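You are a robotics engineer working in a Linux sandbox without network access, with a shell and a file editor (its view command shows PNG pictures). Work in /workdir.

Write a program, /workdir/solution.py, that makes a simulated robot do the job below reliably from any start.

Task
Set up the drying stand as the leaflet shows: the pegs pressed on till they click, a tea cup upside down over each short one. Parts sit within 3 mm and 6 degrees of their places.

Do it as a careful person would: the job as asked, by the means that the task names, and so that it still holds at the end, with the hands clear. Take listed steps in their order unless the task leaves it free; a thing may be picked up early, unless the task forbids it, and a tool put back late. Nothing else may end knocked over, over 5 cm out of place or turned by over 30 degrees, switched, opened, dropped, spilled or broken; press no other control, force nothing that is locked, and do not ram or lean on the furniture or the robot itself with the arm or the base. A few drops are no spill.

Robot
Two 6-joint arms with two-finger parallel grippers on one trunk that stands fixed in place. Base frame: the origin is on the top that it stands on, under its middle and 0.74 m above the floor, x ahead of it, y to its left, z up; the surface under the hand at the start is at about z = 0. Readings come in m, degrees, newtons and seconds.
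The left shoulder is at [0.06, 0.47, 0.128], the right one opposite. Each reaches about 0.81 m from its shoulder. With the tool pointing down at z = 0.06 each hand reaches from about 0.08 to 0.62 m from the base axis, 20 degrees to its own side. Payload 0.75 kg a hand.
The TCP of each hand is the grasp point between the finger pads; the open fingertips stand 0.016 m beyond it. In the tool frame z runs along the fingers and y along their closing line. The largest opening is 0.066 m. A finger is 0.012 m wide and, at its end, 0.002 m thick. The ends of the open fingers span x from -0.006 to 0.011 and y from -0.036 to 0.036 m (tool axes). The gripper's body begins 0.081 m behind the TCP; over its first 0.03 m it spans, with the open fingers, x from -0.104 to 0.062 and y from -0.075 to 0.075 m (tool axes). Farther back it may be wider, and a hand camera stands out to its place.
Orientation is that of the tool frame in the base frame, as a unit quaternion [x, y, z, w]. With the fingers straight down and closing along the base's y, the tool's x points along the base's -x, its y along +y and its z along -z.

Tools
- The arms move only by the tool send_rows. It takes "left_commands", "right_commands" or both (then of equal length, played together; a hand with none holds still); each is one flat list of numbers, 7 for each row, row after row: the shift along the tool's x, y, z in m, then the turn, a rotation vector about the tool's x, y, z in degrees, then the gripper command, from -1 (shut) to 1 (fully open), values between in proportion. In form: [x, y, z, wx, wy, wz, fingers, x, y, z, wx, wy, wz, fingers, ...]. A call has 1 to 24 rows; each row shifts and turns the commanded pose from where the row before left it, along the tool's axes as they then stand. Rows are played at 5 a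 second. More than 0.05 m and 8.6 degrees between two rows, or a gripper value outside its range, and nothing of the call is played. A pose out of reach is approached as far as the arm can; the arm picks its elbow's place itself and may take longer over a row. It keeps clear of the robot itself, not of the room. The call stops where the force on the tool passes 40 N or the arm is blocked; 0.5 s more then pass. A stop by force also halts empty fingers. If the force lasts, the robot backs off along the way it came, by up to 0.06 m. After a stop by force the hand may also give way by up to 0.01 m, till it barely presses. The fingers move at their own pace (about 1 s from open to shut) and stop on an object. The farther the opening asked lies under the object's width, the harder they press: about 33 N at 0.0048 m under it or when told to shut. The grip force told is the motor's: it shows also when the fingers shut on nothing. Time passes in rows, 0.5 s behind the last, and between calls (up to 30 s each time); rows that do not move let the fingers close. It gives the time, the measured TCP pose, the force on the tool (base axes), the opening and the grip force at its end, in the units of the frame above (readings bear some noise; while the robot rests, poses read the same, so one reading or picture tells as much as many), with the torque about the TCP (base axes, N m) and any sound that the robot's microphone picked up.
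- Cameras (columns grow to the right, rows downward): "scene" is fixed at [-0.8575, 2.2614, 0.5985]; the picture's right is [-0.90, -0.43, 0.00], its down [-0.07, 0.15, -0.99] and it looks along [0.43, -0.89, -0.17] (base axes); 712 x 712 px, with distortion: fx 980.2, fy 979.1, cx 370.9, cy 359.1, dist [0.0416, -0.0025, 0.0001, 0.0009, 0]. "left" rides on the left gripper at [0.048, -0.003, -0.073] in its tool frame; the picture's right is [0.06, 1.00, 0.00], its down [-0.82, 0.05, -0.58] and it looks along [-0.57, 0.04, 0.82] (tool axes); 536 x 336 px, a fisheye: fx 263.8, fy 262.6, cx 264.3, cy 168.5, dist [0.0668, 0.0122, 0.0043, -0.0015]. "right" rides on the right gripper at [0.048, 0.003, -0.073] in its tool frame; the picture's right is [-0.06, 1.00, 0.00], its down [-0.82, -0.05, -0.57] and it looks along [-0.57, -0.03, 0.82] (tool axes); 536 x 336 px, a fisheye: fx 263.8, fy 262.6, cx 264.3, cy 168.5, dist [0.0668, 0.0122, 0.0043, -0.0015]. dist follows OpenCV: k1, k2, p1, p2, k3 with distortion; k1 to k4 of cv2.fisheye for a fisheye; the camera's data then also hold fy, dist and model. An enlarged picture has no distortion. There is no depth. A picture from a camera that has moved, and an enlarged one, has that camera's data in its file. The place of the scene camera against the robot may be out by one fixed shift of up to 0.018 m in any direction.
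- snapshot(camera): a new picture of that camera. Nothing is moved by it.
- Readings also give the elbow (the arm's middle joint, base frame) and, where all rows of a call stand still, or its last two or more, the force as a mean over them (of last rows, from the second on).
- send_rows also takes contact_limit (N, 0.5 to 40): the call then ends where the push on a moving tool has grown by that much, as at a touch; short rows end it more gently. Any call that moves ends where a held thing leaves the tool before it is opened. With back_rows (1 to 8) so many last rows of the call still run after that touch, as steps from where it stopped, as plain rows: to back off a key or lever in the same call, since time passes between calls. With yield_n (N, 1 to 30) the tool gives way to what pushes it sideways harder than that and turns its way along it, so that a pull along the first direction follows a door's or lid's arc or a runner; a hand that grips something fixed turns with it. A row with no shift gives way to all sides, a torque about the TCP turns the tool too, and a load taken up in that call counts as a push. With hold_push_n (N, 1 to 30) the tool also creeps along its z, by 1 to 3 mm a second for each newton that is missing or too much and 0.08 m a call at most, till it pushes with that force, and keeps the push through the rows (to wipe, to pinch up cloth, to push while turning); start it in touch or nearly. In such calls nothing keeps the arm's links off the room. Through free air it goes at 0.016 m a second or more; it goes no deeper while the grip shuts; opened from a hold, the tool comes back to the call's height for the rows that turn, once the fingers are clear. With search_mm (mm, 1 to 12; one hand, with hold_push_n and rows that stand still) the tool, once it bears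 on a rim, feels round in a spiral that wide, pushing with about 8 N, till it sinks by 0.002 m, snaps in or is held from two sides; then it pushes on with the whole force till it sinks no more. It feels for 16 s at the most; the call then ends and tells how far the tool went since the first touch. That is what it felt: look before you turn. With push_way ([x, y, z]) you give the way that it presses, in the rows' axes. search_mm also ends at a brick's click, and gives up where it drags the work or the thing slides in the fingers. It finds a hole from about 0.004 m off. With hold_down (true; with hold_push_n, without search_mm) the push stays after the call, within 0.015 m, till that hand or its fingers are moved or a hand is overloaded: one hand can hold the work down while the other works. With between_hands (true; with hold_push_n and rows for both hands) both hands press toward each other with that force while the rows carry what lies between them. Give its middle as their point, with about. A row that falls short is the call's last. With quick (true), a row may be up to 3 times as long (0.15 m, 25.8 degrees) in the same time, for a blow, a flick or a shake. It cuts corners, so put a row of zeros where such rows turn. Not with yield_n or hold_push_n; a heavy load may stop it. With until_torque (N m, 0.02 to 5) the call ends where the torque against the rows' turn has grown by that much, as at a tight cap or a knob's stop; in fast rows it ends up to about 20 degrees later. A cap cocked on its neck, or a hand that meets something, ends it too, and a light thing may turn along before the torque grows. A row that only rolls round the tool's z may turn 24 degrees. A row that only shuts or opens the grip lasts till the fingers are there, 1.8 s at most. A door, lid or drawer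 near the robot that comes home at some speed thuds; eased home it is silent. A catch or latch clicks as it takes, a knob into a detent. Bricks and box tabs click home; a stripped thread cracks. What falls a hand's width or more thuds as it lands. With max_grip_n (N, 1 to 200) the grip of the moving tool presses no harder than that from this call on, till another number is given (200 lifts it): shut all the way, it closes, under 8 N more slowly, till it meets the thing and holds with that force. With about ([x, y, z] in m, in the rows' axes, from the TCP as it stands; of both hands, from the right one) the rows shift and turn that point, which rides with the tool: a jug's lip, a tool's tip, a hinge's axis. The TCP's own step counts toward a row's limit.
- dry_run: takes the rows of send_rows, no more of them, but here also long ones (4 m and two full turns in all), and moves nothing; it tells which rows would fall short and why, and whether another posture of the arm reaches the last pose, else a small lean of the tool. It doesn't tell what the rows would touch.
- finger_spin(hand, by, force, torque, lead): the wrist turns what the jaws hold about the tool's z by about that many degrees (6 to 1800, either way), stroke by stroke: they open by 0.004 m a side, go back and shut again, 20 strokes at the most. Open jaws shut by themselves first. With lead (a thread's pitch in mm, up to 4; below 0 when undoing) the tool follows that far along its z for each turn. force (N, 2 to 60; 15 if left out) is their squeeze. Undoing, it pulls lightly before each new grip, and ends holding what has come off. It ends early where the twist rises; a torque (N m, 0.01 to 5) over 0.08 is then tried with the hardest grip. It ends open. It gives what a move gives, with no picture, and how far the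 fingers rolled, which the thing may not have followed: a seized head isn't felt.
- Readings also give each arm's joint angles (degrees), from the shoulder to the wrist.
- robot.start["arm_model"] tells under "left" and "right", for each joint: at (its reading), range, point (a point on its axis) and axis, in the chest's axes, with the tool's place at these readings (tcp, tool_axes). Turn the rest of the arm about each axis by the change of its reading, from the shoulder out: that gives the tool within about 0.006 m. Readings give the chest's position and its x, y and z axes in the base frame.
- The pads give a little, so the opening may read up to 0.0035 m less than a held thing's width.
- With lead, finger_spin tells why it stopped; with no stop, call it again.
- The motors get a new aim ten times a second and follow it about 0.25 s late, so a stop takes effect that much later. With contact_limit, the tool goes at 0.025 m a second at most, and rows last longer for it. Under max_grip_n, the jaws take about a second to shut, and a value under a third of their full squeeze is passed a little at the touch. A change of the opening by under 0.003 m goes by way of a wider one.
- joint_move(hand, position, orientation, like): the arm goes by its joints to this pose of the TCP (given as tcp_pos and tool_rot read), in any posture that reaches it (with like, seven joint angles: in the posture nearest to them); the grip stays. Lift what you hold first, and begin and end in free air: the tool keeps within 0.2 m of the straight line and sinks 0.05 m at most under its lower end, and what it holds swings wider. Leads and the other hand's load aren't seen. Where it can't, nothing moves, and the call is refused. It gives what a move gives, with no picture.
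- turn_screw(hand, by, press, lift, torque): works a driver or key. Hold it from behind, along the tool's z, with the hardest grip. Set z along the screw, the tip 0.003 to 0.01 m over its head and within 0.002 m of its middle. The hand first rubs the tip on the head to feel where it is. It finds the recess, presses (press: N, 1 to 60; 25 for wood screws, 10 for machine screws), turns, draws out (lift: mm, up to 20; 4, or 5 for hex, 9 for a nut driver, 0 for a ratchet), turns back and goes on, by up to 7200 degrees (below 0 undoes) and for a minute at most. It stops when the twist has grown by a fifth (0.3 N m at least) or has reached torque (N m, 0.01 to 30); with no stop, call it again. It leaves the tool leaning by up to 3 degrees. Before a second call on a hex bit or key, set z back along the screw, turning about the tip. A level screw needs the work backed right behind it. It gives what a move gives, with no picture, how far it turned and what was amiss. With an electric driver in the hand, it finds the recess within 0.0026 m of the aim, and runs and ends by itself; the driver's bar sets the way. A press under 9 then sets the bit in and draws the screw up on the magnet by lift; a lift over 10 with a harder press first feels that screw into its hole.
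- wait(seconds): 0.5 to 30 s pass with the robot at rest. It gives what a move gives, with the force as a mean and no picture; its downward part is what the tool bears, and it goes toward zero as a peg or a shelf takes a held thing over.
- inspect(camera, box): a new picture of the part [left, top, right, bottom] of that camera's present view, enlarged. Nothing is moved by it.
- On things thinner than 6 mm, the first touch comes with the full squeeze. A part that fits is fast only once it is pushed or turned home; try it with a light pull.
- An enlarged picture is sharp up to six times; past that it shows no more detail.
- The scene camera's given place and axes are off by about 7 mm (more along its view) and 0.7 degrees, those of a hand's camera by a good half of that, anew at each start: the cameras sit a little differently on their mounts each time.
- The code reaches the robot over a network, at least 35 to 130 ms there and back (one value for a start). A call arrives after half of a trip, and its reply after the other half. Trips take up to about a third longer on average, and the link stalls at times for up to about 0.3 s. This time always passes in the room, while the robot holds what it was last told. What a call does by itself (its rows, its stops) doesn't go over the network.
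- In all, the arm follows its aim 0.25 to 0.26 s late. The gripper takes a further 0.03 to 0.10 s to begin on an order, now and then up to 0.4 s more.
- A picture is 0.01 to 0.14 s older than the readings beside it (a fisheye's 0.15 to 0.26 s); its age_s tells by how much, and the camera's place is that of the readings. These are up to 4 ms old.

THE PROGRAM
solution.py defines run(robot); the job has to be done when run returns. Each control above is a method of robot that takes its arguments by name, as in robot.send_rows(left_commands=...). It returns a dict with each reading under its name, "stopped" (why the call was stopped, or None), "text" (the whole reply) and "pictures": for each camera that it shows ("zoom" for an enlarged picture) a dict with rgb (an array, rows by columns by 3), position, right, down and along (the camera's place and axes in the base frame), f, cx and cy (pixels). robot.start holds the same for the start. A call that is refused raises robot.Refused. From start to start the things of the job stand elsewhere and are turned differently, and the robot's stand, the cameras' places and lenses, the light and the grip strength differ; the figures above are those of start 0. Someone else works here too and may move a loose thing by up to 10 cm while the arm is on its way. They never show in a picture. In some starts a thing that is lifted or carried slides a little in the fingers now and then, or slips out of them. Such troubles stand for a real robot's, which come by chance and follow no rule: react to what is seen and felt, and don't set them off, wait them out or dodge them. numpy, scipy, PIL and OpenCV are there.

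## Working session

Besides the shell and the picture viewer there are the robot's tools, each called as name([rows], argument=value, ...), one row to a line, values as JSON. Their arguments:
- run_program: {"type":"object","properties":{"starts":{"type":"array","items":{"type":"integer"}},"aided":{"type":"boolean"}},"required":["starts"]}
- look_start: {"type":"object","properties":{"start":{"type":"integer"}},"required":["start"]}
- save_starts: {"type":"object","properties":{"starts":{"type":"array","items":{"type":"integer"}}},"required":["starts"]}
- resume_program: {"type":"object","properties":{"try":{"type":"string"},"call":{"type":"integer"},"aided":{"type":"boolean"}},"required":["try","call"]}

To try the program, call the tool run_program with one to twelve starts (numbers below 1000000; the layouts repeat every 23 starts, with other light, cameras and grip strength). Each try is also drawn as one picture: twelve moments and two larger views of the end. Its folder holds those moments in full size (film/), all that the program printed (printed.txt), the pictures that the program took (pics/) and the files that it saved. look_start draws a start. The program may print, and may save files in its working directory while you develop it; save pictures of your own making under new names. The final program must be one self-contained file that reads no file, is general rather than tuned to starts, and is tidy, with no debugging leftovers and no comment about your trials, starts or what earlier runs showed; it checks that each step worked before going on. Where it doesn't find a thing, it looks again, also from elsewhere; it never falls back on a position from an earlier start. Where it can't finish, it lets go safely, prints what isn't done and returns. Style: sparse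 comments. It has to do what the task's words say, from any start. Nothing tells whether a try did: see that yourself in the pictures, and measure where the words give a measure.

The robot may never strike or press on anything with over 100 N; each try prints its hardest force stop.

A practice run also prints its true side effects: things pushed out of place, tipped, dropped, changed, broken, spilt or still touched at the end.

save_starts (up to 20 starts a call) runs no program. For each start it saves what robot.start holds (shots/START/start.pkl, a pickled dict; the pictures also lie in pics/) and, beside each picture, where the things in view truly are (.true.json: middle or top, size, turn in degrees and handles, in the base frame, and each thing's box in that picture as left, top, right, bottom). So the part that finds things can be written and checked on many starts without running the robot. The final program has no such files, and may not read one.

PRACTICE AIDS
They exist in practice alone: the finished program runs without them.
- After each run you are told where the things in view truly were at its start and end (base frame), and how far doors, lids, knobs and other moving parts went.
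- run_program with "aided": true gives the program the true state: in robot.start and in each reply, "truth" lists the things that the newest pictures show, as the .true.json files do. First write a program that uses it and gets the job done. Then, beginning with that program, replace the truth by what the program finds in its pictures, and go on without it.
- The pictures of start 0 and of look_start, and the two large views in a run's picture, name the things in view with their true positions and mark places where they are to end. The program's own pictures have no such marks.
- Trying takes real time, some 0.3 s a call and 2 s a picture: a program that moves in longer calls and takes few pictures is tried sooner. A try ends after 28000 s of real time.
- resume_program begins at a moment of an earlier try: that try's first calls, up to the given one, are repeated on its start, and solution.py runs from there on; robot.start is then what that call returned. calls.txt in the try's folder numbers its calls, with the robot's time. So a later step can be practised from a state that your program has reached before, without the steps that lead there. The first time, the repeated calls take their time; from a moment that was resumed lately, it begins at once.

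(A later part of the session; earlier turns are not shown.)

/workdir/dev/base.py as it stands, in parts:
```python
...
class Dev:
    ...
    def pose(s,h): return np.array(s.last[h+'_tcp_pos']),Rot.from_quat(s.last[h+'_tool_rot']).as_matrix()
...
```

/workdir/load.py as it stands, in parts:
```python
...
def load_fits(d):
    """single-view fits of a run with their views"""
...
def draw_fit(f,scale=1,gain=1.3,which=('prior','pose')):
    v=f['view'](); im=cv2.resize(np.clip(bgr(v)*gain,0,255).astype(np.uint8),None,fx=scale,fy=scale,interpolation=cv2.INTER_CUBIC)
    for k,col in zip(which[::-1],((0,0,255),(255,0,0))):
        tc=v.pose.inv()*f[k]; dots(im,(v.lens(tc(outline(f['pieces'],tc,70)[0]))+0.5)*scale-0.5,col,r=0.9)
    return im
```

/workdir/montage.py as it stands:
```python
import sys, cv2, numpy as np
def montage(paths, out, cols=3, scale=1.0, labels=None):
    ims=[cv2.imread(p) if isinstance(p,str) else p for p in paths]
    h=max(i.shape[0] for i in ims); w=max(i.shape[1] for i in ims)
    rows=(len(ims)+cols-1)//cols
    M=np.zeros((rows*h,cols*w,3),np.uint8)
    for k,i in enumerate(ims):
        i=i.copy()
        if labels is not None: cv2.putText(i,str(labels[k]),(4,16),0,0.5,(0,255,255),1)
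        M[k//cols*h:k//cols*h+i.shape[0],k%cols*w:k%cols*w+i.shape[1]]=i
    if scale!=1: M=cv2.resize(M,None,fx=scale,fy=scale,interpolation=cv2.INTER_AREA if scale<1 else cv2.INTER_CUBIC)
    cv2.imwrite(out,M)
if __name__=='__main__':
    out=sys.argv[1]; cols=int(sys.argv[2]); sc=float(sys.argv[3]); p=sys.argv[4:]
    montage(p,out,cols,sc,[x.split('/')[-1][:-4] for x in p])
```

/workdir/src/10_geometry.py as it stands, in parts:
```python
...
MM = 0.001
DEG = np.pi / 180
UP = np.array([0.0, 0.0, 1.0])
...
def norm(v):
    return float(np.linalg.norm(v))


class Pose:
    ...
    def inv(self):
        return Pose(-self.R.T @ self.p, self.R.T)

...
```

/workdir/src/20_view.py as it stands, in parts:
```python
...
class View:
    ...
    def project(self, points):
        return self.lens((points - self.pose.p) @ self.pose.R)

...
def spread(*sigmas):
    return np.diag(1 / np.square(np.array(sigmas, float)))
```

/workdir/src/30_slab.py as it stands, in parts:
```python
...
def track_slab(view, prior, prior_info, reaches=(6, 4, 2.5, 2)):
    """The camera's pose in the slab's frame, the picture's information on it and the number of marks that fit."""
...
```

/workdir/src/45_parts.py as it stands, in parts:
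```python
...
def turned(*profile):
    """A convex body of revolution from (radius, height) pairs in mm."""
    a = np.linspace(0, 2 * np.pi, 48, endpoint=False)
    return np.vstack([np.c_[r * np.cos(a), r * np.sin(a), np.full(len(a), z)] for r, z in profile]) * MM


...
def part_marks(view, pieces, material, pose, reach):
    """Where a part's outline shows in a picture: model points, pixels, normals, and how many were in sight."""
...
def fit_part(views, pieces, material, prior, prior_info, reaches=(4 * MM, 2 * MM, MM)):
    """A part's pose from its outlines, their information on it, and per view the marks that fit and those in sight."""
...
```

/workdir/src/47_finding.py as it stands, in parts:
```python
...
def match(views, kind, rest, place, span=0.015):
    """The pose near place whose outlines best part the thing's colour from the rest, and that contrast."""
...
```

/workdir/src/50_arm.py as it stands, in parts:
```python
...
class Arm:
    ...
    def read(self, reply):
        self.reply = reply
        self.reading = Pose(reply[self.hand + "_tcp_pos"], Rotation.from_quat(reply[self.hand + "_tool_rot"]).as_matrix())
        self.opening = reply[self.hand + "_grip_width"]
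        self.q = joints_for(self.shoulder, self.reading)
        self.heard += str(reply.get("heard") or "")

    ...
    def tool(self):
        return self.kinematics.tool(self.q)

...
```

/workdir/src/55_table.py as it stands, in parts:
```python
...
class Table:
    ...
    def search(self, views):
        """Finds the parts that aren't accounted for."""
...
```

View /workdir/tmp/a.png

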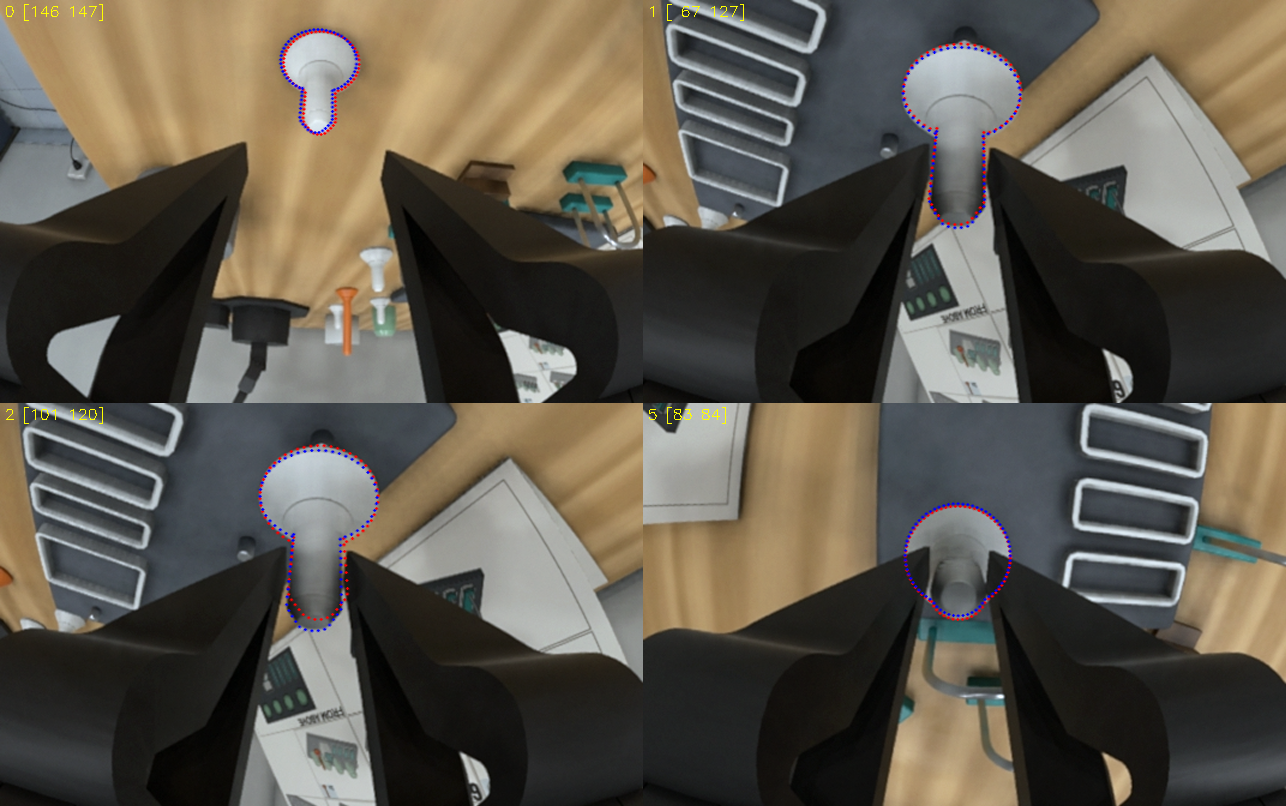

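```bash
cd /workdir && cat > t35.py <<'E'
import sys,re,numpy as np
def arr(s): return np.array(s.split(),float)
for d in sys.argv[2:]:
    kind=None; fits=[]; al=[]; lo=[]
    for l in open(d+'/trace.txt'):
        if l.startswith(' PLAN'): kind=re.match(r' PLAN (.*) (left|right) cost (\S+) lean (\S+) turn (\S+)',l).groups(); fits=[];al=[];lo=[]
        elif l.startswith(' inhand'): fits.append([arr(x) for x in re.findall(r'\[(.*?)\]',l)]); al=[];lo=[]
        elif l.startswith('   align'): al.append(arr(re.findall(r'\[(.*?)\]',l)[0]))
        elif l.startswith('   lower'): lo.append((arr(re.findall(r'\[(.*?)\]',l)[0]),float(re.search(r'\] (\S+) N',l).group(1))))
        elif l.startswith((' entered','MISSED')) and re.search(sys.argv[1],kind[0]):
            a,b=fits[-2:]; slid=b[1][0]>1.15*a[1][0]+3
            print(d[-2:],kind[0][:5],kind[1][0],'%3s'%kind[3],'firm %3d/%3d slid %3d'%(*a[1],b[1][0]),('SLID %s'%b[0]) if slid else 'x%4.1f'%a[0][0],'al',len(al),al[-1][:3],'lo',len(lo),'first',lo[1][0][:3] if len(lo)>1 else '','F%.0f'%max(x[1] for x in lo),'MISS' if l[0]=='M' else 'end %s'%arr(re.findall(r'\[(.*?)\]',l)[0])[[0,1,2,3,4]])
E
python t35.py peg runs/013_start{25,26,27,28,29,33}
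```

```text
25 short l -15 firm  77/ 82 slid  82 x-0.8 al 4 [ 0.5 -0.2  1.4] lo 4 first [-0.4 -1.2 10.2] F13 end [-0.3 -0.7 -0.3  0.  -0.4]
25 short r  12 firm  93/115 slid  96 x 1.1 al 8 [-0.4  1.3  1.2] lo 3 first [-0.1  1.7 16. ] F9 MISS
25 short r  12 firm  91/112 slid  94 x 0.1 al 8 [-0.3  0.5  1.3] lo 3 first [-0.3  0.4 12.2] F8 end [-0.3  0.5  1.4 -0.1  0. ]
25 short r   0 firm  88/ 96 slid  90 x 0.5 al 4 [0.2 0.2 3.6] lo 3 first [-0.1 -0.4 12.5] F10 end [-0.2 -0.5  3.   0.1  0.2]
25 short r   0 firm  92/ 95 slid  92 x 0.7 al 2 [0.8 0.8 3.8] lo 4 first [ 0.1 -0.5 12.4] F13 end [ 0.2 -0.6  0.3  0.   0.2]
25 tall  r   0 firm  68/101 slid  68 x 0.2 al 3 [0.7 1.  3.2] lo 3 first [ 1.1  1.5 15.6] F8 MISS
25 tall  r   0 firm  68/ 99 slid  68 x 0.1 al 1 [0.9 1.1 6. ] lo 4 first [-0.4 -0.1 12.4] F10 end [-0.3 -0.   0.  -0.3  0.5]
26 short l  12 firm  92/110 slid  92 x 0.8 al 3 [-0.4  0.2 -0.1] lo 3 first [-0.3  0.5  9.9] F8 end [-0.6  0.6  0.8  0.5  0. ]
26 short r  12 firm  85/122 slid  85 x 1.3 al 3 [ 0.3 -0.3  1.1] lo 3 first [-0.  -0.2 12.2] F6 end [-0.4 -0.3  0.6 -0.3  0.6]
26 short r   0 firm  84/102 slid  85 x 0.8 al 4 [0.4 0.5 4.2] lo 3 first [ 1.2  0.7 16.1] F11 MISS
26 short r   0 firm  87/ 98 slid  88 x-0.0 al 7 [ 0.1 -0.1  2.4] lo 4 first [-0.9 -1.3 14.6] F11 end [-0.7 -1.   0.8 -0.6  0.2]
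26 short r -28 firm  72/ 72 slid  72 x 0.1 al 1 [0.9 1.1 7.2] lo 4 first [ 0.  -0.4 10.2] F14 end [0.6 0.4 0.8 0.1 0. ]
26 tall  r   0 firm  83/111 slid  85 x-0.1 al 2 [0.9 0.4 5. ] lo 4 first [-0.2 -0.3 12.4] F12 end [-0.4 -0.4 -0.2 -0.3  0.2]
27 short r -15 firm  80/ 89 slid  81 x-0.0 al 8 [0.4 0.1 0.2] lo 4 first [-0.2 -0.7 12.6] F11 end [-0.2 -0.6 -0.1 -0.1  0.3]
27 short r   0 firm  84/ 95 slid  82 x 0.5 al 5 [-0.3  0.1  1.5] lo 4 first [-0.2 -0.1 12.9] F10 end [ 0.5 -0.3  0.  -0.2  0.1]
27 short r   0 firm  87/ 97 slid  87 x 0.8 al 2 [1.  0.5 3.4] lo 4 first [-0.1 -0.5 12.3] F11 end [ 0.2 -0.5 -0.5 -0.3  0.1]
27 short r  12 firm  92/121 slid  94 x 0.9 al 4 [1.  0.6 4.8] lo 4 first [ 0.3 -0.3 13. ] F8 end [ 0.1 -0.3  0.3  0.1  0.4]
27 tall  r   0 firm  79/109 slid  88 x 0.1 al 3 [1.4 0.7 5.4] lo 5 first [ 0.4  0.1 13.1] F12 end [ 0.3 -0.1 -0.1 -0.2  0.4]
28 short r  12 firm  92/109 slid  96 x 1.5 al 8 [-0.2  0.1  1. ] lo 4 first [ 0.2 -0.5 12.7] F14 end [ 0.2 -0.8  0.8 -0.1 -0.2]
28 short r   0 firm  83/ 98 slid  84 x 0.9 al 2 [0.6 0.6 3.3] lo 4 first [ 0.4 -0.4 12.5] F13 end [ 0.8 -0.9  0.3 -0.4 -0. ]
28 short r   0 firm  78/ 95 slid  87 x 2.0 al 8 [0.  0.8 2.9] lo 6 first [-0.2  0.9 14. ] F30 end [ 1.3 -2.3  3.6 -0.5 -0.7]
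28 short r -15 firm  79/ 89 slid  82 x-0.3 al 5 [0.8 0.2 3.1] lo 5 first [ 0.6 -0.1 13.8] F14 end [ 0.6 -0.1  0.6 -0.1  0.1]
28 tall  r   0 firm  86/109 slid  85 x 0.3 al 2 [1.5 1.  5. ] lo 5 first [ 0.  -0.  13.9] F11 end [-0.1 -0.2  0.1 -0.2  0.2]
29 short l   0 firm  78/ 99 slid  84 x-0.0 al 3 [ 0.5 -0.   3.8] lo 4 first [ 0.3 -0.6 12.3] F12 end [ 0.  -1.  -1.   0.3  0.3]
29 short l -15 firm  82/ 83 slid  84 x-0.0 al 3 [-0.1 -0.7  3.2] lo 3 first [-0.8 -0.8 11.1] F8 end [-1.  -0.9 -0.2  0.2  0.2]
29 short r  12 firm  92/109 slid  92 x 0.6 al 8 [0.4 0.3 0.5] lo 4 first [ 0.4  0.2 13.2] F11 end [ 0.4 -0.1  1.9 -0.2  0.2]
29 short r   0 firm  89/ 95 slid  88 x 0.6 al 8 [ 0.9 -0.3  1.1] lo 4 first [ 0.4 -0.7 13.1] F11 end [ 0.2 -0.7  0.9 -0.2  0. ]
29 tall  r -15 firm  62/ 75 slid  62 x 0.3 al 2 [0.3 1.  4.3] lo 3 first [ 0.3  1.7 16.3] F10 MISS
29 tall  r -15 firm  61/ 74 slid  63 x-0.0 al 4 [0.6 0.  1.2] lo 4 first [-0.  -0.5 14.5] F6 end [-0.2 -1.3  1.7 -0.6  0.4]
33 short l -15 firm  83/ 84 slid  80 x-1.0 al 4 [ 0.3 -0.8  3.9] lo 3 first [ 0.3 -1.1 15.5] F11 MISS
33 short l -15 firm  82/ 82 slid  82 x 0.1 al 3 [ 0.3 -0.6  3.1] lo 2 first [ 0.  -0.3 15.8] F8 MISS
33 short l -15 firm  81/ 83 slid  80 x 0.1 al 3 [ 0.7 -0.7  3.3] lo 2 first [ 0.4 -0.1 15.7] F9 MISS
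33 short l -15 firm  81/ 83 slid  83 x 0.0 al 1 [ 0.3 -0.5  6.5] lo 3 first [-0.8  0.3  9.8] F10 end [-0.7  0.4  0.8  0.2  0.4]
33 short r  12 firm  97/120 slid  95 x 0.7 al 5 [0.3 0.1 0.8] lo 3 first [-1.5 -1.4 10.6] F8 end [-1.6 -1.3  0.6 -0.1  0.6]
33 short r   0 firm  92/ 98 slid  92 x 1.0 al 3 [0.6 0.6 2.7] lo 3 first [ 0.7  0.8 15.8] F10 MISS
33 short r   0 firm  92/ 97 slid  93 x 0.1 al 5 [0.6 0.4 2.1] lo 4 first [-0.9 -0.2 12.2] F14 end [-0.5 -1.  -0.  -0.4  0.1]
33 tall  r   0 firm  82/112 slid  80 x-0.3 al 3 [0.5 0.9 4.8] lo 4 first [-0.3  0.4 12.7] F9 end [-0.4  0.3 -0.1 -0.1  0. ]
```

```bash
cd /workdir && python - <<'E'
s=open('t35.py').read()
s=s.replace("        elif l.startswith('   align')","        elif l.startswith(' slab marks'): sm=l[12:].strip()\n        elif l.startswith('   align')")
s=s.replace("'al',len(al),al[-1][:3],'lo',len(lo),'first',lo[1][0][:3] if len(lo)>1 else '','F%.0f'%max(x[1] for x in lo),","'sm',sm,'al',len(al),al[-1][:3],'1st',lo[1][0][:2] if len(lo)>1 else '',").replace("[[0,1,2,3,4]]","[:3]")
open('t35.py','w').write(s)
E
python t35.py peg runs/013_start{26,29,33} | cut -c1-12,36-; python t35.py 'hoop|holder|divider' runs/013_start{25,26,28,29}
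```

```text
26 short l  2 x 0.8 sm 107 of 86 [ 0.3 -0.6  0.4  0.1  0.  -0.1] al 3 [-0.4  0.2 -0.1] 1st [-0.3  0.5] end [-0.6  0.6  0.8]
26 short r  5 x 1.3 sm 86 of 69 [ 0.4  0.3 -0.3 -0.1  0.  -0. ] al 3 [ 0.3 -0.3  1.1] 1st [-0.  -0.2] end [-0.4 -0.3  0.6]
26 short r  5 x 0.8 sm 109 of 76 [ 0.5  0.2 -0.  -0.1  0.  -0. ] al 4 [0.4 0.5 4.2] 1st [1.2 0.7] MISS
26 short r  8 x-0.0 sm 105 of 74 [ 0.4  0.2 -0.1 -0.1  0.  -0. ] al 7 [ 0.1 -0.1  2.4] 1st [-0.9 -1.3] end [-0.7 -1.   0.8]
26 short r -2 x 0.1 sm 110 of 74 [ 0.1  0.7 -0.2  0.   0.   0.1] al 1 [0.9 1.1 7.2] 1st [ 0.  -0.4] end [0.6 0.4 0.8]
26 tall  r  5 x-0.1 sm 78 of 31 [-0.3 -0.6  0.3  0.   0.  -0. ] al 2 [0.9 0.4 5. ] 1st [-0.2 -0.3] end [-0.4 -0.4 -0.2]
29 short l  4 x-0.0 sm 89 of 43 [-0.2 -0.3  0.   0.   0.  -0.1] al 3 [ 0.5 -0.   3.8] 1st [ 0.3 -0.6] end [ 0. -1. -1.]
29 short l -4 x-0.0 sm 109 of 55 [-0.3  0.1 -0.1 -0.2 -0.1 -0.1] al 3 [-0.1 -0.7  3.2] 1st [-0.8 -0.8] end [-1.  -0.9 -0.2]
29 short r  2 x 0.6 sm 120 of 99 [ 0.6  0.4 -0.2 -0.1  0.1 -0.1] al 8 [0.4 0.3 0.5] 1st [0.4 0.2] end [ 0.4 -0.1  1.9]
29 short r  8 x 0.6 sm 120 of 90 [-0.2 -0.   0.1 -0.1  0.1 -0.1] al 8 [ 0.9 -0.3  1.1] 1st [ 0.4 -0.7] end [ 0.2 -0.7  0.9]
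29 tall  r -2 x 0.3 sm 63 of 38 [-0.4 -0.1  0.   0.1 -0.1 -0.1] al 2 [0.3 1.  4.3] 1st [0.3 1.7] MISS
29 tall  r -3 x-0.0 sm 63 of 38 [-0.4 -0.1  0.   0.1 -0.1 -0.1] al 4 [0.6 0.  1.2] 1st [-0.  -0.5] end [-0.2 -1.3  1.7]
33 short l -0 x-1.0 sm 85 of 65 [ 0.9 -0.5  0.1 -0.  -0.  -0.1] al 4 [ 0.3 -0.8  3.9] 1st [ 0.3 -1.1] MISS
33 short l -2 x 0.1 sm 86 of 67 [ 0.8 -0.7  0.1 -0.  -0.  -0.1] al 3 [ 0.3 -0.6  3.1] 1st [ 0.  -0.3] MISS
33 short l -0 x 0.1 sm 81 of 67 [ 0.8 -0.4  0.2 -0.  -0.  -0.1] al 3 [ 0.7 -0.7  3.3] 1st [ 0.4 -0.1] MISS
33 short l -3 x 0.0 sm 84 of 65 [ 0.7 -0.5  0.  -0.  -0.  -0.1] al 1 [ 0.3 -0.5  6.5] 1st [-0.8  0.3] end [-0.7  0.4  0.8]
33 short r  5 x 0.7 sm 82 of 68 [ 0.5 -0.1 -0.2 -0.   0.  -0.1] al 5 [0.3 0.1 0.8] 1st [-1.5 -1.4] end [-1.6 -1.3  0.6]
33 short r  2 x 1.0 sm 103 of 69 [ 0.5  0.4  0.1 -0.1  0.1 -0.1] al 3 [0.6 0.6 2.7] 1st [0.7 0.8] MISS
33 short r  3 x 0.1 sm 102 of 70 [ 0.4  0.5  0.2 -0.1  0.1 -0.1] al 5 [0.6 0.4 2.1] 1st [-0.9 -0.2] end [-0.5 -1.  -0. ]
33 tall  r  0 x-0.3 sm 89 of 30 [-0.6 -0.6  0.3  0.  -0.  -0. ] al 3 [0.5 0.9 4.8] 1st [-0.3  0.4] end [-0.4  0.3 -0.1]
25 hoop l -28 firm 107/108 slid 108 x-0.2 sm 155 of 103 [ 0.1 -0.4 -0.  -0.   0.  -0. ] al 8 [ 1.5 -1.6  3.8] 1st [ 1.6 -0.9] end [ 0.2 -1.3 -1.1]
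25 hoop l  24 firm 103/140 slid 104 x-0.2 sm 155 of 103 [ 0.1 -0.4 -0.  -0.   0.  -0. ] al 2 [ 0.8 -0.5  3.6] 1st [-0.2  0.9] end [-0.2  0.9  1. ]
25 hoop l  12 firm  92/140 slid  93 x-0.5 sm 155 of 103 [ 0.1 -0.4 -0.  -0.   0.  -0. ] al 8 [ 0.4 -0.9  6.8] 1st [-0.1  0.1] end [ 0.1 -0.5  0.2]
25 hoop l -15 firm 108/112 slid 109 x-0.2 sm 155 of 103 [ 0.1 -0.4 -0.  -0.   0.  -0. ] al 3 [ 0.1 -0.5  3. ] 1st [-0.1  0. ] end [-0.2 -0.8 -0.1]
25 spoon r -15 firm 103/107 slid 107 x 0.5 sm 155 of 103 [ 0.1 -0.4 -0.  -0.   0.  -0. ] al 4 [1.  0.7 3.8] 1st [-0.4  0.2] end [-0.   0.5  0.3]
25 divid r  35 firm  59/ 96 slid  60 x-0.7 sm 155 of 103 [ 0.1 -0.4 -0.  -0.   0.  -0. ] al 5 [ 0.1 -0.2  3.4] 1st [-0.9 -0.9] end [-1.  -0.7  0.7]
26 hoop l  24 firm 133/140 slid 134 x 0.5 sm 66 of 35 [-0.3 -0.4  0.3  0.  -0.  -0. ] al 2 [ 0.3 -0.4  5.5] 1st [-0.7  1.3] end [-0.7  1.3 -0.6]
26 hoop l -15 firm 100/114 slid 105 x 0.3 sm 102 of 65 [-0.1 -0.3 -0.  -0.  -0.1 -0.1] al 8 [0.3 0.5 2.2] 1st [-0.3  1.2] end [-1.2  1.9  0.1]
26 hoop l  12 firm  88/140 slid  88 x 0.0 sm 76 of 31 [-0.3 -0.3  0.4  0.  -0.  -0. ] al 2 [ 0.1 -0.1  3. ] 1st [0.5 0.2] MISS
26 hoop l  12 firm  96/140 slid  95 x 0.9 sm 78 of 31 [-0.3 -0.6  0.3  0.   0.  -0. ] al 5 [-0.1  0.3  1.3] 1st [-0.5 -0.6] end [-0.9  0.7 -0.6]
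26 hoop l  35 firm 126/140 slid 130 x 0.9 sm 78 of 31 [-0.3 -0.6  0.3  0.   0.  -0. ] al 2 [ 0.6 -1.1  4.8] 1st [-0.4  0.3] end [-0.6  0.2 -0.7]
26 spoon r   0 firm  79/111 slid  78 x-0.0 sm 78 of 31 [-0.3 -0.6  0.3  0.   0.  -0. ] al 7 [0.4 0.3 2.9] 1st [-0.6 -0.4] end [0.3 0.6 0.1]
26 divid l  45 firm  62/ 64 slid  72 x 0.1 sm 78 of 31 [-0.3 -0.6  0.3  0.   0.  -0. ] al 8 [-2.2  1.   6.5] 1st [-1.  -0.8] MISS
26 divid l  45 firm  72/ 72 slid  72 x 0.2 sm 78 of 31 [-0.3 -0.6  0.3  0.   0.  -0. ] al 2 [ 0.1 -0.6  5.8] 1st [-0.8  1. ] MISS
26 divid l  45 firm  76/ 77 slid  72 x 0.1 sm 78 of 31 [-0.3 -0.6  0.3  0.   0.  -0. ] al 4 [-0.  -0.4  8.7] 1st [ 1.8 -1.1] end [ 0.3 -0.4 -0.7]
28 hoop l  35 firm 123/140 slid 124 x 0.0 sm 133 of 73 [ 0.3 -0.   0.1 -0.1  0.1 -0. ] al 5 [ 0.2 -0.4  1.1] 1st [ 1.  -0.5] end [ 1.7 -0.1 -1.4]
28 hoop l -28 firm 109/109 slid 110 x 0.8 sm 117 of 77 [ 0.3 -0.8 -0.3  0.  -0.   0. ] al 8 [-0.1  0.2 -1. ] 1st [0.5 0.5] end [-0.   1.1 -0.1]
28 hoop l  24 firm  99/140 slid  94 x-0.0 sm 117 of 77 [ 0.3 -0.8 -0.3  0.  -0.   0. ] al 1 [ 0.  -0.2  3.9] 1st [0.8 1.4] end [ 1.1  0.9 -0.3]
28 hoop l -15 firm 104/115 slid 110 x 0.4 sm 117 of 77 [ 0.3 -0.8 -0.3  0.  -0.   0. ] al 4 [-0.1  0.1  1.3] 1st [-0.8  1. ] end [-0.5  0.5 -0.1]
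28 spoon r   0 firm 104/111 slid  67 x-0.0 sm 117 of 77 [ 0.3 -0.8 -0.3  0.  -0.   0. ] al 3 [0.4 0.9 4.4] 1st [ 0.3 -0.3] end [0.6 0.  0. ]
28 divid r -15 firm  76/ 91 slid  76 x 0.5 sm 117 of 77 [ 0.3 -0.8 -0.3  0.  -0.   0. ] al 3 [1.  0.4 5.1] 1st [1.1 0.2] end [-0.4 -1.3  1. ]
29 hoop l  12 firm 118/140 slid 131 x 0.0 sm 83 of 47 [-0.6 -0.5  0.3  0.  -0.1 -0. ] al 7 [-0.3 -0.2 -0.2] 1st [-0.8  0.6] end [-0.   0.3 -0.6]
29 hoop l   0 firm 120/128 slid 118 x-0.8 sm 73 of 48 [ 0.2 -0.3 -0.   0.   0.  -0.1] al 2 [ 0.8 -0.6  6. ] 1st [-1.3  0.5] end [-1.8  0.3  0.2]
29 hoop l   0 firm  79/126 slid 111 SLID [ 0.1  0.2  1.7 -0.6 -1.8  6.2] sm 115 of 58 [-0.6 -0.8  0.2  0.  -0.  -0.1] al 2 [ 0.2 -0.7  3.9] 1st [-0. -0.] end [ 0.3 -0.5 -0.3]
29 hoop l -28 firm 100/111 slid  97 x-0.9 sm 63 of 38 [-0.4 -0.1  0.   0.1 -0.1 -0.1] al 5 [ 0.6 -0.1  2.6] 1st [ 0.2 -0.2] end [-0.5  0.2 -0.5]
29 spoon r   0 firm 104/110 slid  83 x 0.1 sm 63 of 38 [-0.4 -0.1  0.   0.1 -0.1 -0.1] al 5 [-0.   0.7  2.9] 1st [ 0.2 -1. ] end [ 0.2 -0.9  0.3]
29 divid l -28 firm  51/ 52 slid  51 x-0.1 sm 63 of 38 [-0.4 -0.1  0.   0.1 -0.1 -0.1] al 8 [-1.7 -0.3  6.7] 1st [-2.   1.9] end [-1.7  0.7  0.5]
```

```bash
cd /workdir && cat > t36.py <<'E'
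exec(open('load.py').read())
ims=[];lab=[]
for d,idx in (('runs/013_start33',(1,)),('runs/013_start28',None),('runs/013_start26',None)):
    F,c=load_fits(d)
    sel=idx or [i for i,f in enumerate(F[:-1]) if f['material']=='white' and F[i+1]['pic']==f['pic'] and norm(f['pieces'][0].mean(0))>0.02 and norm(F[i+1]['pieces'][0].mean(0))>0.02][:3 if '28' in d else 2]
    for i in sel:
        im=draw_fit(F[i],3,1.2,('pose',)); ims.append(im[40:640,590:1010]); lab.append('%s %d %s'%(d[-2:],i,F[i]['tally']))
montage(ims,'tmp/a.png',3,1,lab)
E
python t36.py
```

```text
(no output)
```

View /workdir/tmp/a.png

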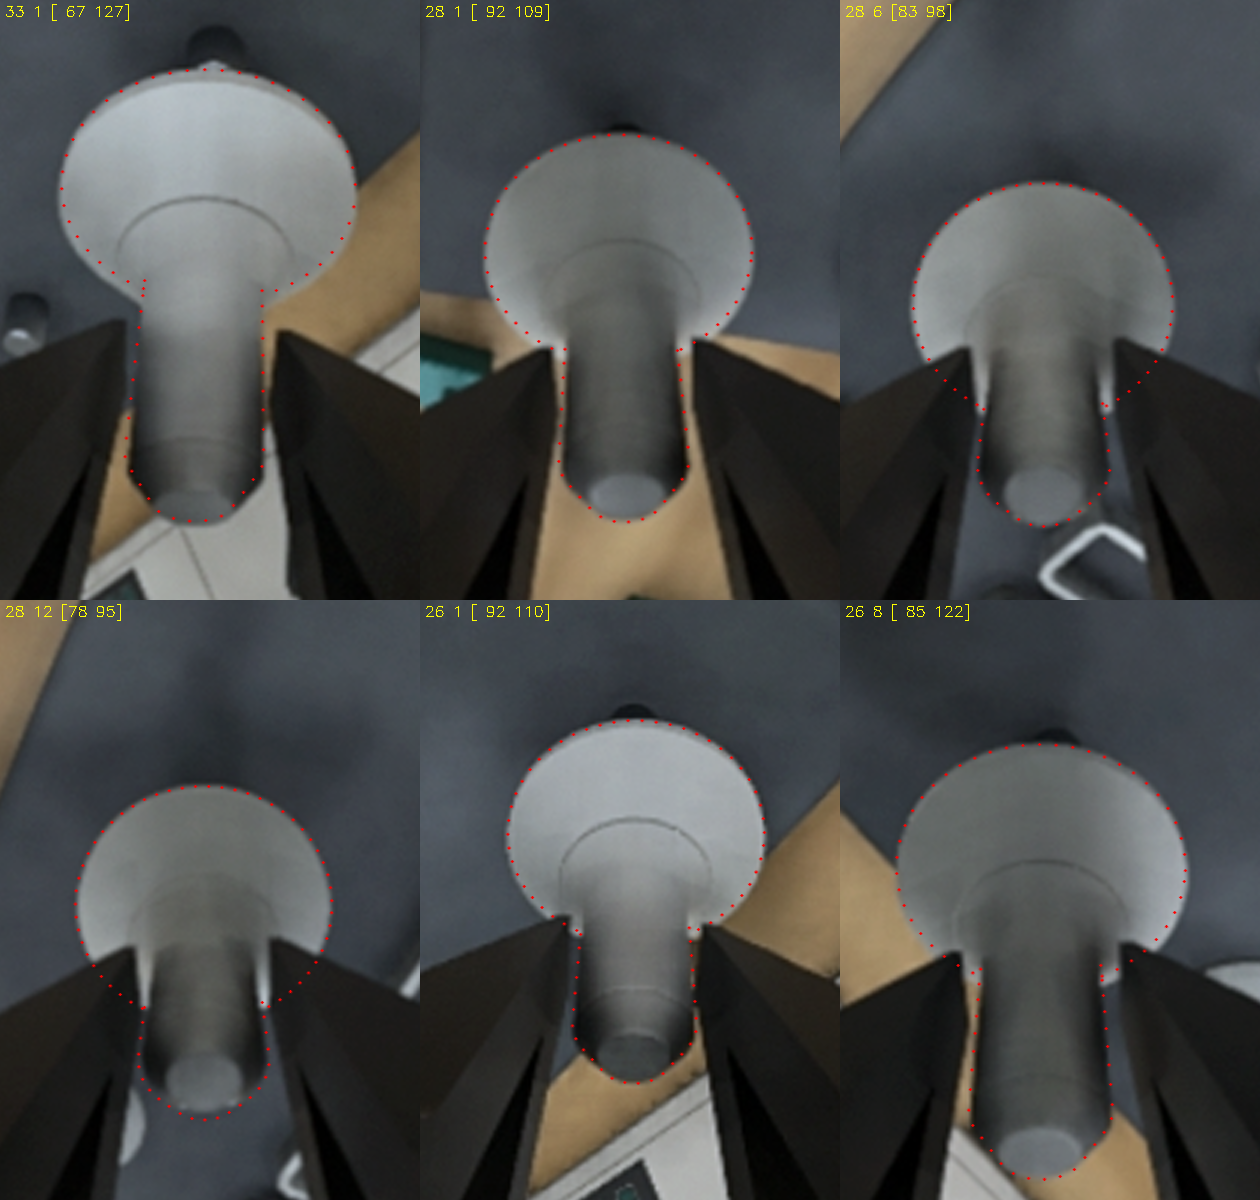

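```bash
cd /workdir && cat > t37.py <<'E'
exec(open('load.py').read())
cv2.setNumThreads(1)
D={'latched':[],'table':[],'hand':[]}
for st in (25,26,27,28,29):
    F,c=load_fits(f'runs/013_start{st}'); slab=Pose(*c['slab']); last=-1
    for f in F:
        if f['material']!='white' or f['pic']==last: continue
        last=f['pic']; v=f['view'](); inhand=norm(f['pieces'][0].mean(0))>0.02
        if inhand: D['hand'].append((v,f['prior']*Pose(-UP*0.032)))
        elif f['prior'].p[2]>0.01:
            cam,_,m=track_slab(v,slab.inv()*v.pose,spread(0.005,0.005,0.3*MM,0.1*DEG,0.1*DEG,DEG)); v.pose=slab*cam; D['latched'].append((v,f['prior']))
        elif f['tally'][0]>110: D['table'].append((v,f['prior']))
def model(r,z0,z1,rs=7,h=48): return [turned((r,z0),(r,z1),(11,11)),turned((10,11),(rs,17)),turned((rs,11),(rs,h-5),(4,h))]
for par in [(19.5,1.6,2),(19.5,0,2),(20,0,2),(20,1,2),(19.7,0,2.5),(19.7,0.5,2),(19.5,0,3),(19.3,0,2.5),(19.7,0,1.5)]:
    o=str(par)
    for key in ('latched','table'):
        E=[]
        for v,p in D[key]:
            P=model(*par); pose,_,t=fit_part([v],P,'white',p,spread(0.003,0.003,0.03*MM,0.02*DEG,0.02*DEG,1e-3),(3*MM,2*MM,MM))
            pts,at,n,_=part_marks(v,P[:1],'white',pose,MM); r=((v.project(pose(pts))-at)*n).sum(1)/v.focal[0]*norm(v.pose.p-pose.p)*1e3; r=r[np.abs(r)<0.9]
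            d=(p.p-v.pose.p); el=np.arctan2(norm(d[:2]),-d[2])/DEG; fw=-v.tool.R[:2,0]/norm(v.tool.R[:2,0])
            E.append((el,(pose.p-p.p)[:2]@fw*1e3,np.mean(r),np.std(r)))
        E=np.array(E); k=np.polyfit(E[:,0]-20,E[:,1],1)
        o+='  %s bias@20 %.2f slope/20deg %.2f sd %.2f | res %.2f %.2f'%(key,k[1],k[0]*20,np.std(E[:,1]-np.polyval(k,E[:,0]-20)),E[:,2].mean(),E[:,3].mean())
    print(o)
print(np.sort(E[:,0]).round())
E
export OMP_NUM_THREADS=1 OPENBLAS_NUM_THREADS=1; python t37.py
```

```text
(19.5, 1.6, 2)  latched bias@20 0.16 slope/20deg 0.51 sd 0.24 | res -0.21 0.11  table bias@20 0.13 slope/20deg -0.17 sd 0.44 | res -0.12 0.11
(19.5, 0, 2)  latched bias@20 0.41 slope/20deg 0.85 sd 0.28 | res -0.17 0.12  table bias@20 0.37 slope/20deg 0.16 sd 0.45 | res -0.07 0.12
(20, 0, 2)  latched bias@20 0.67 slope/20deg 1.12 sd 0.31 | res 0.19 0.15  table bias@20 0.62 slope/20deg 0.40 sd 0.45 | res 0.28 0.13
(20, 1, 2)  latched bias@20 0.51 slope/20deg 0.89 sd 0.27 | res 0.17 0.14  table bias@20 0.46 slope/20deg 0.18 sd 0.44 | res 0.26 0.12
(19.7, 0, 2.5)  latched bias@20 0.44 slope/20deg 0.87 sd 0.28 | res 0.03 0.12  table bias@20 0.40 slope/20deg 0.18 sd 0.45 | res 0.12 0.12
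(19.7, 0.5, 2)  latched bias@20 0.42 slope/20deg 0.82 sd 0.26 | res -0.03 0.11  table bias@20 0.39 slope/20deg 0.15 sd 0.44 | res 0.05 0.11
(19.5, 0, 3)  latched bias@20 0.28 slope/20deg 0.70 sd 0.25 | res -0.06 0.12  table bias@20 0.26 slope/20deg 0.03 sd 0.45 | res 0.03 0.12
(19.3, 0, 2.5)  latched bias@20 0.26 slope/20deg 0.72 sd 0.27 | res -0.26 0.12  table bias@20 0.22 slope/20deg 0.02 sd 0.45 | res -0.17 0.12
(19.7, 0, 1.5)  latched bias@20 0.55 slope/20deg 0.99 sd 0.29 | res -0.07 0.11  table bias@20 0.53 slope/20deg 0.32 sd 0.45 | res 0.02 0.11
[ 2.  2.  3.  3.  8. 13. 14. 14. 15. 15. 15. 15. 16. 16. 24. 24. 25. 25. 26. 26.]
```

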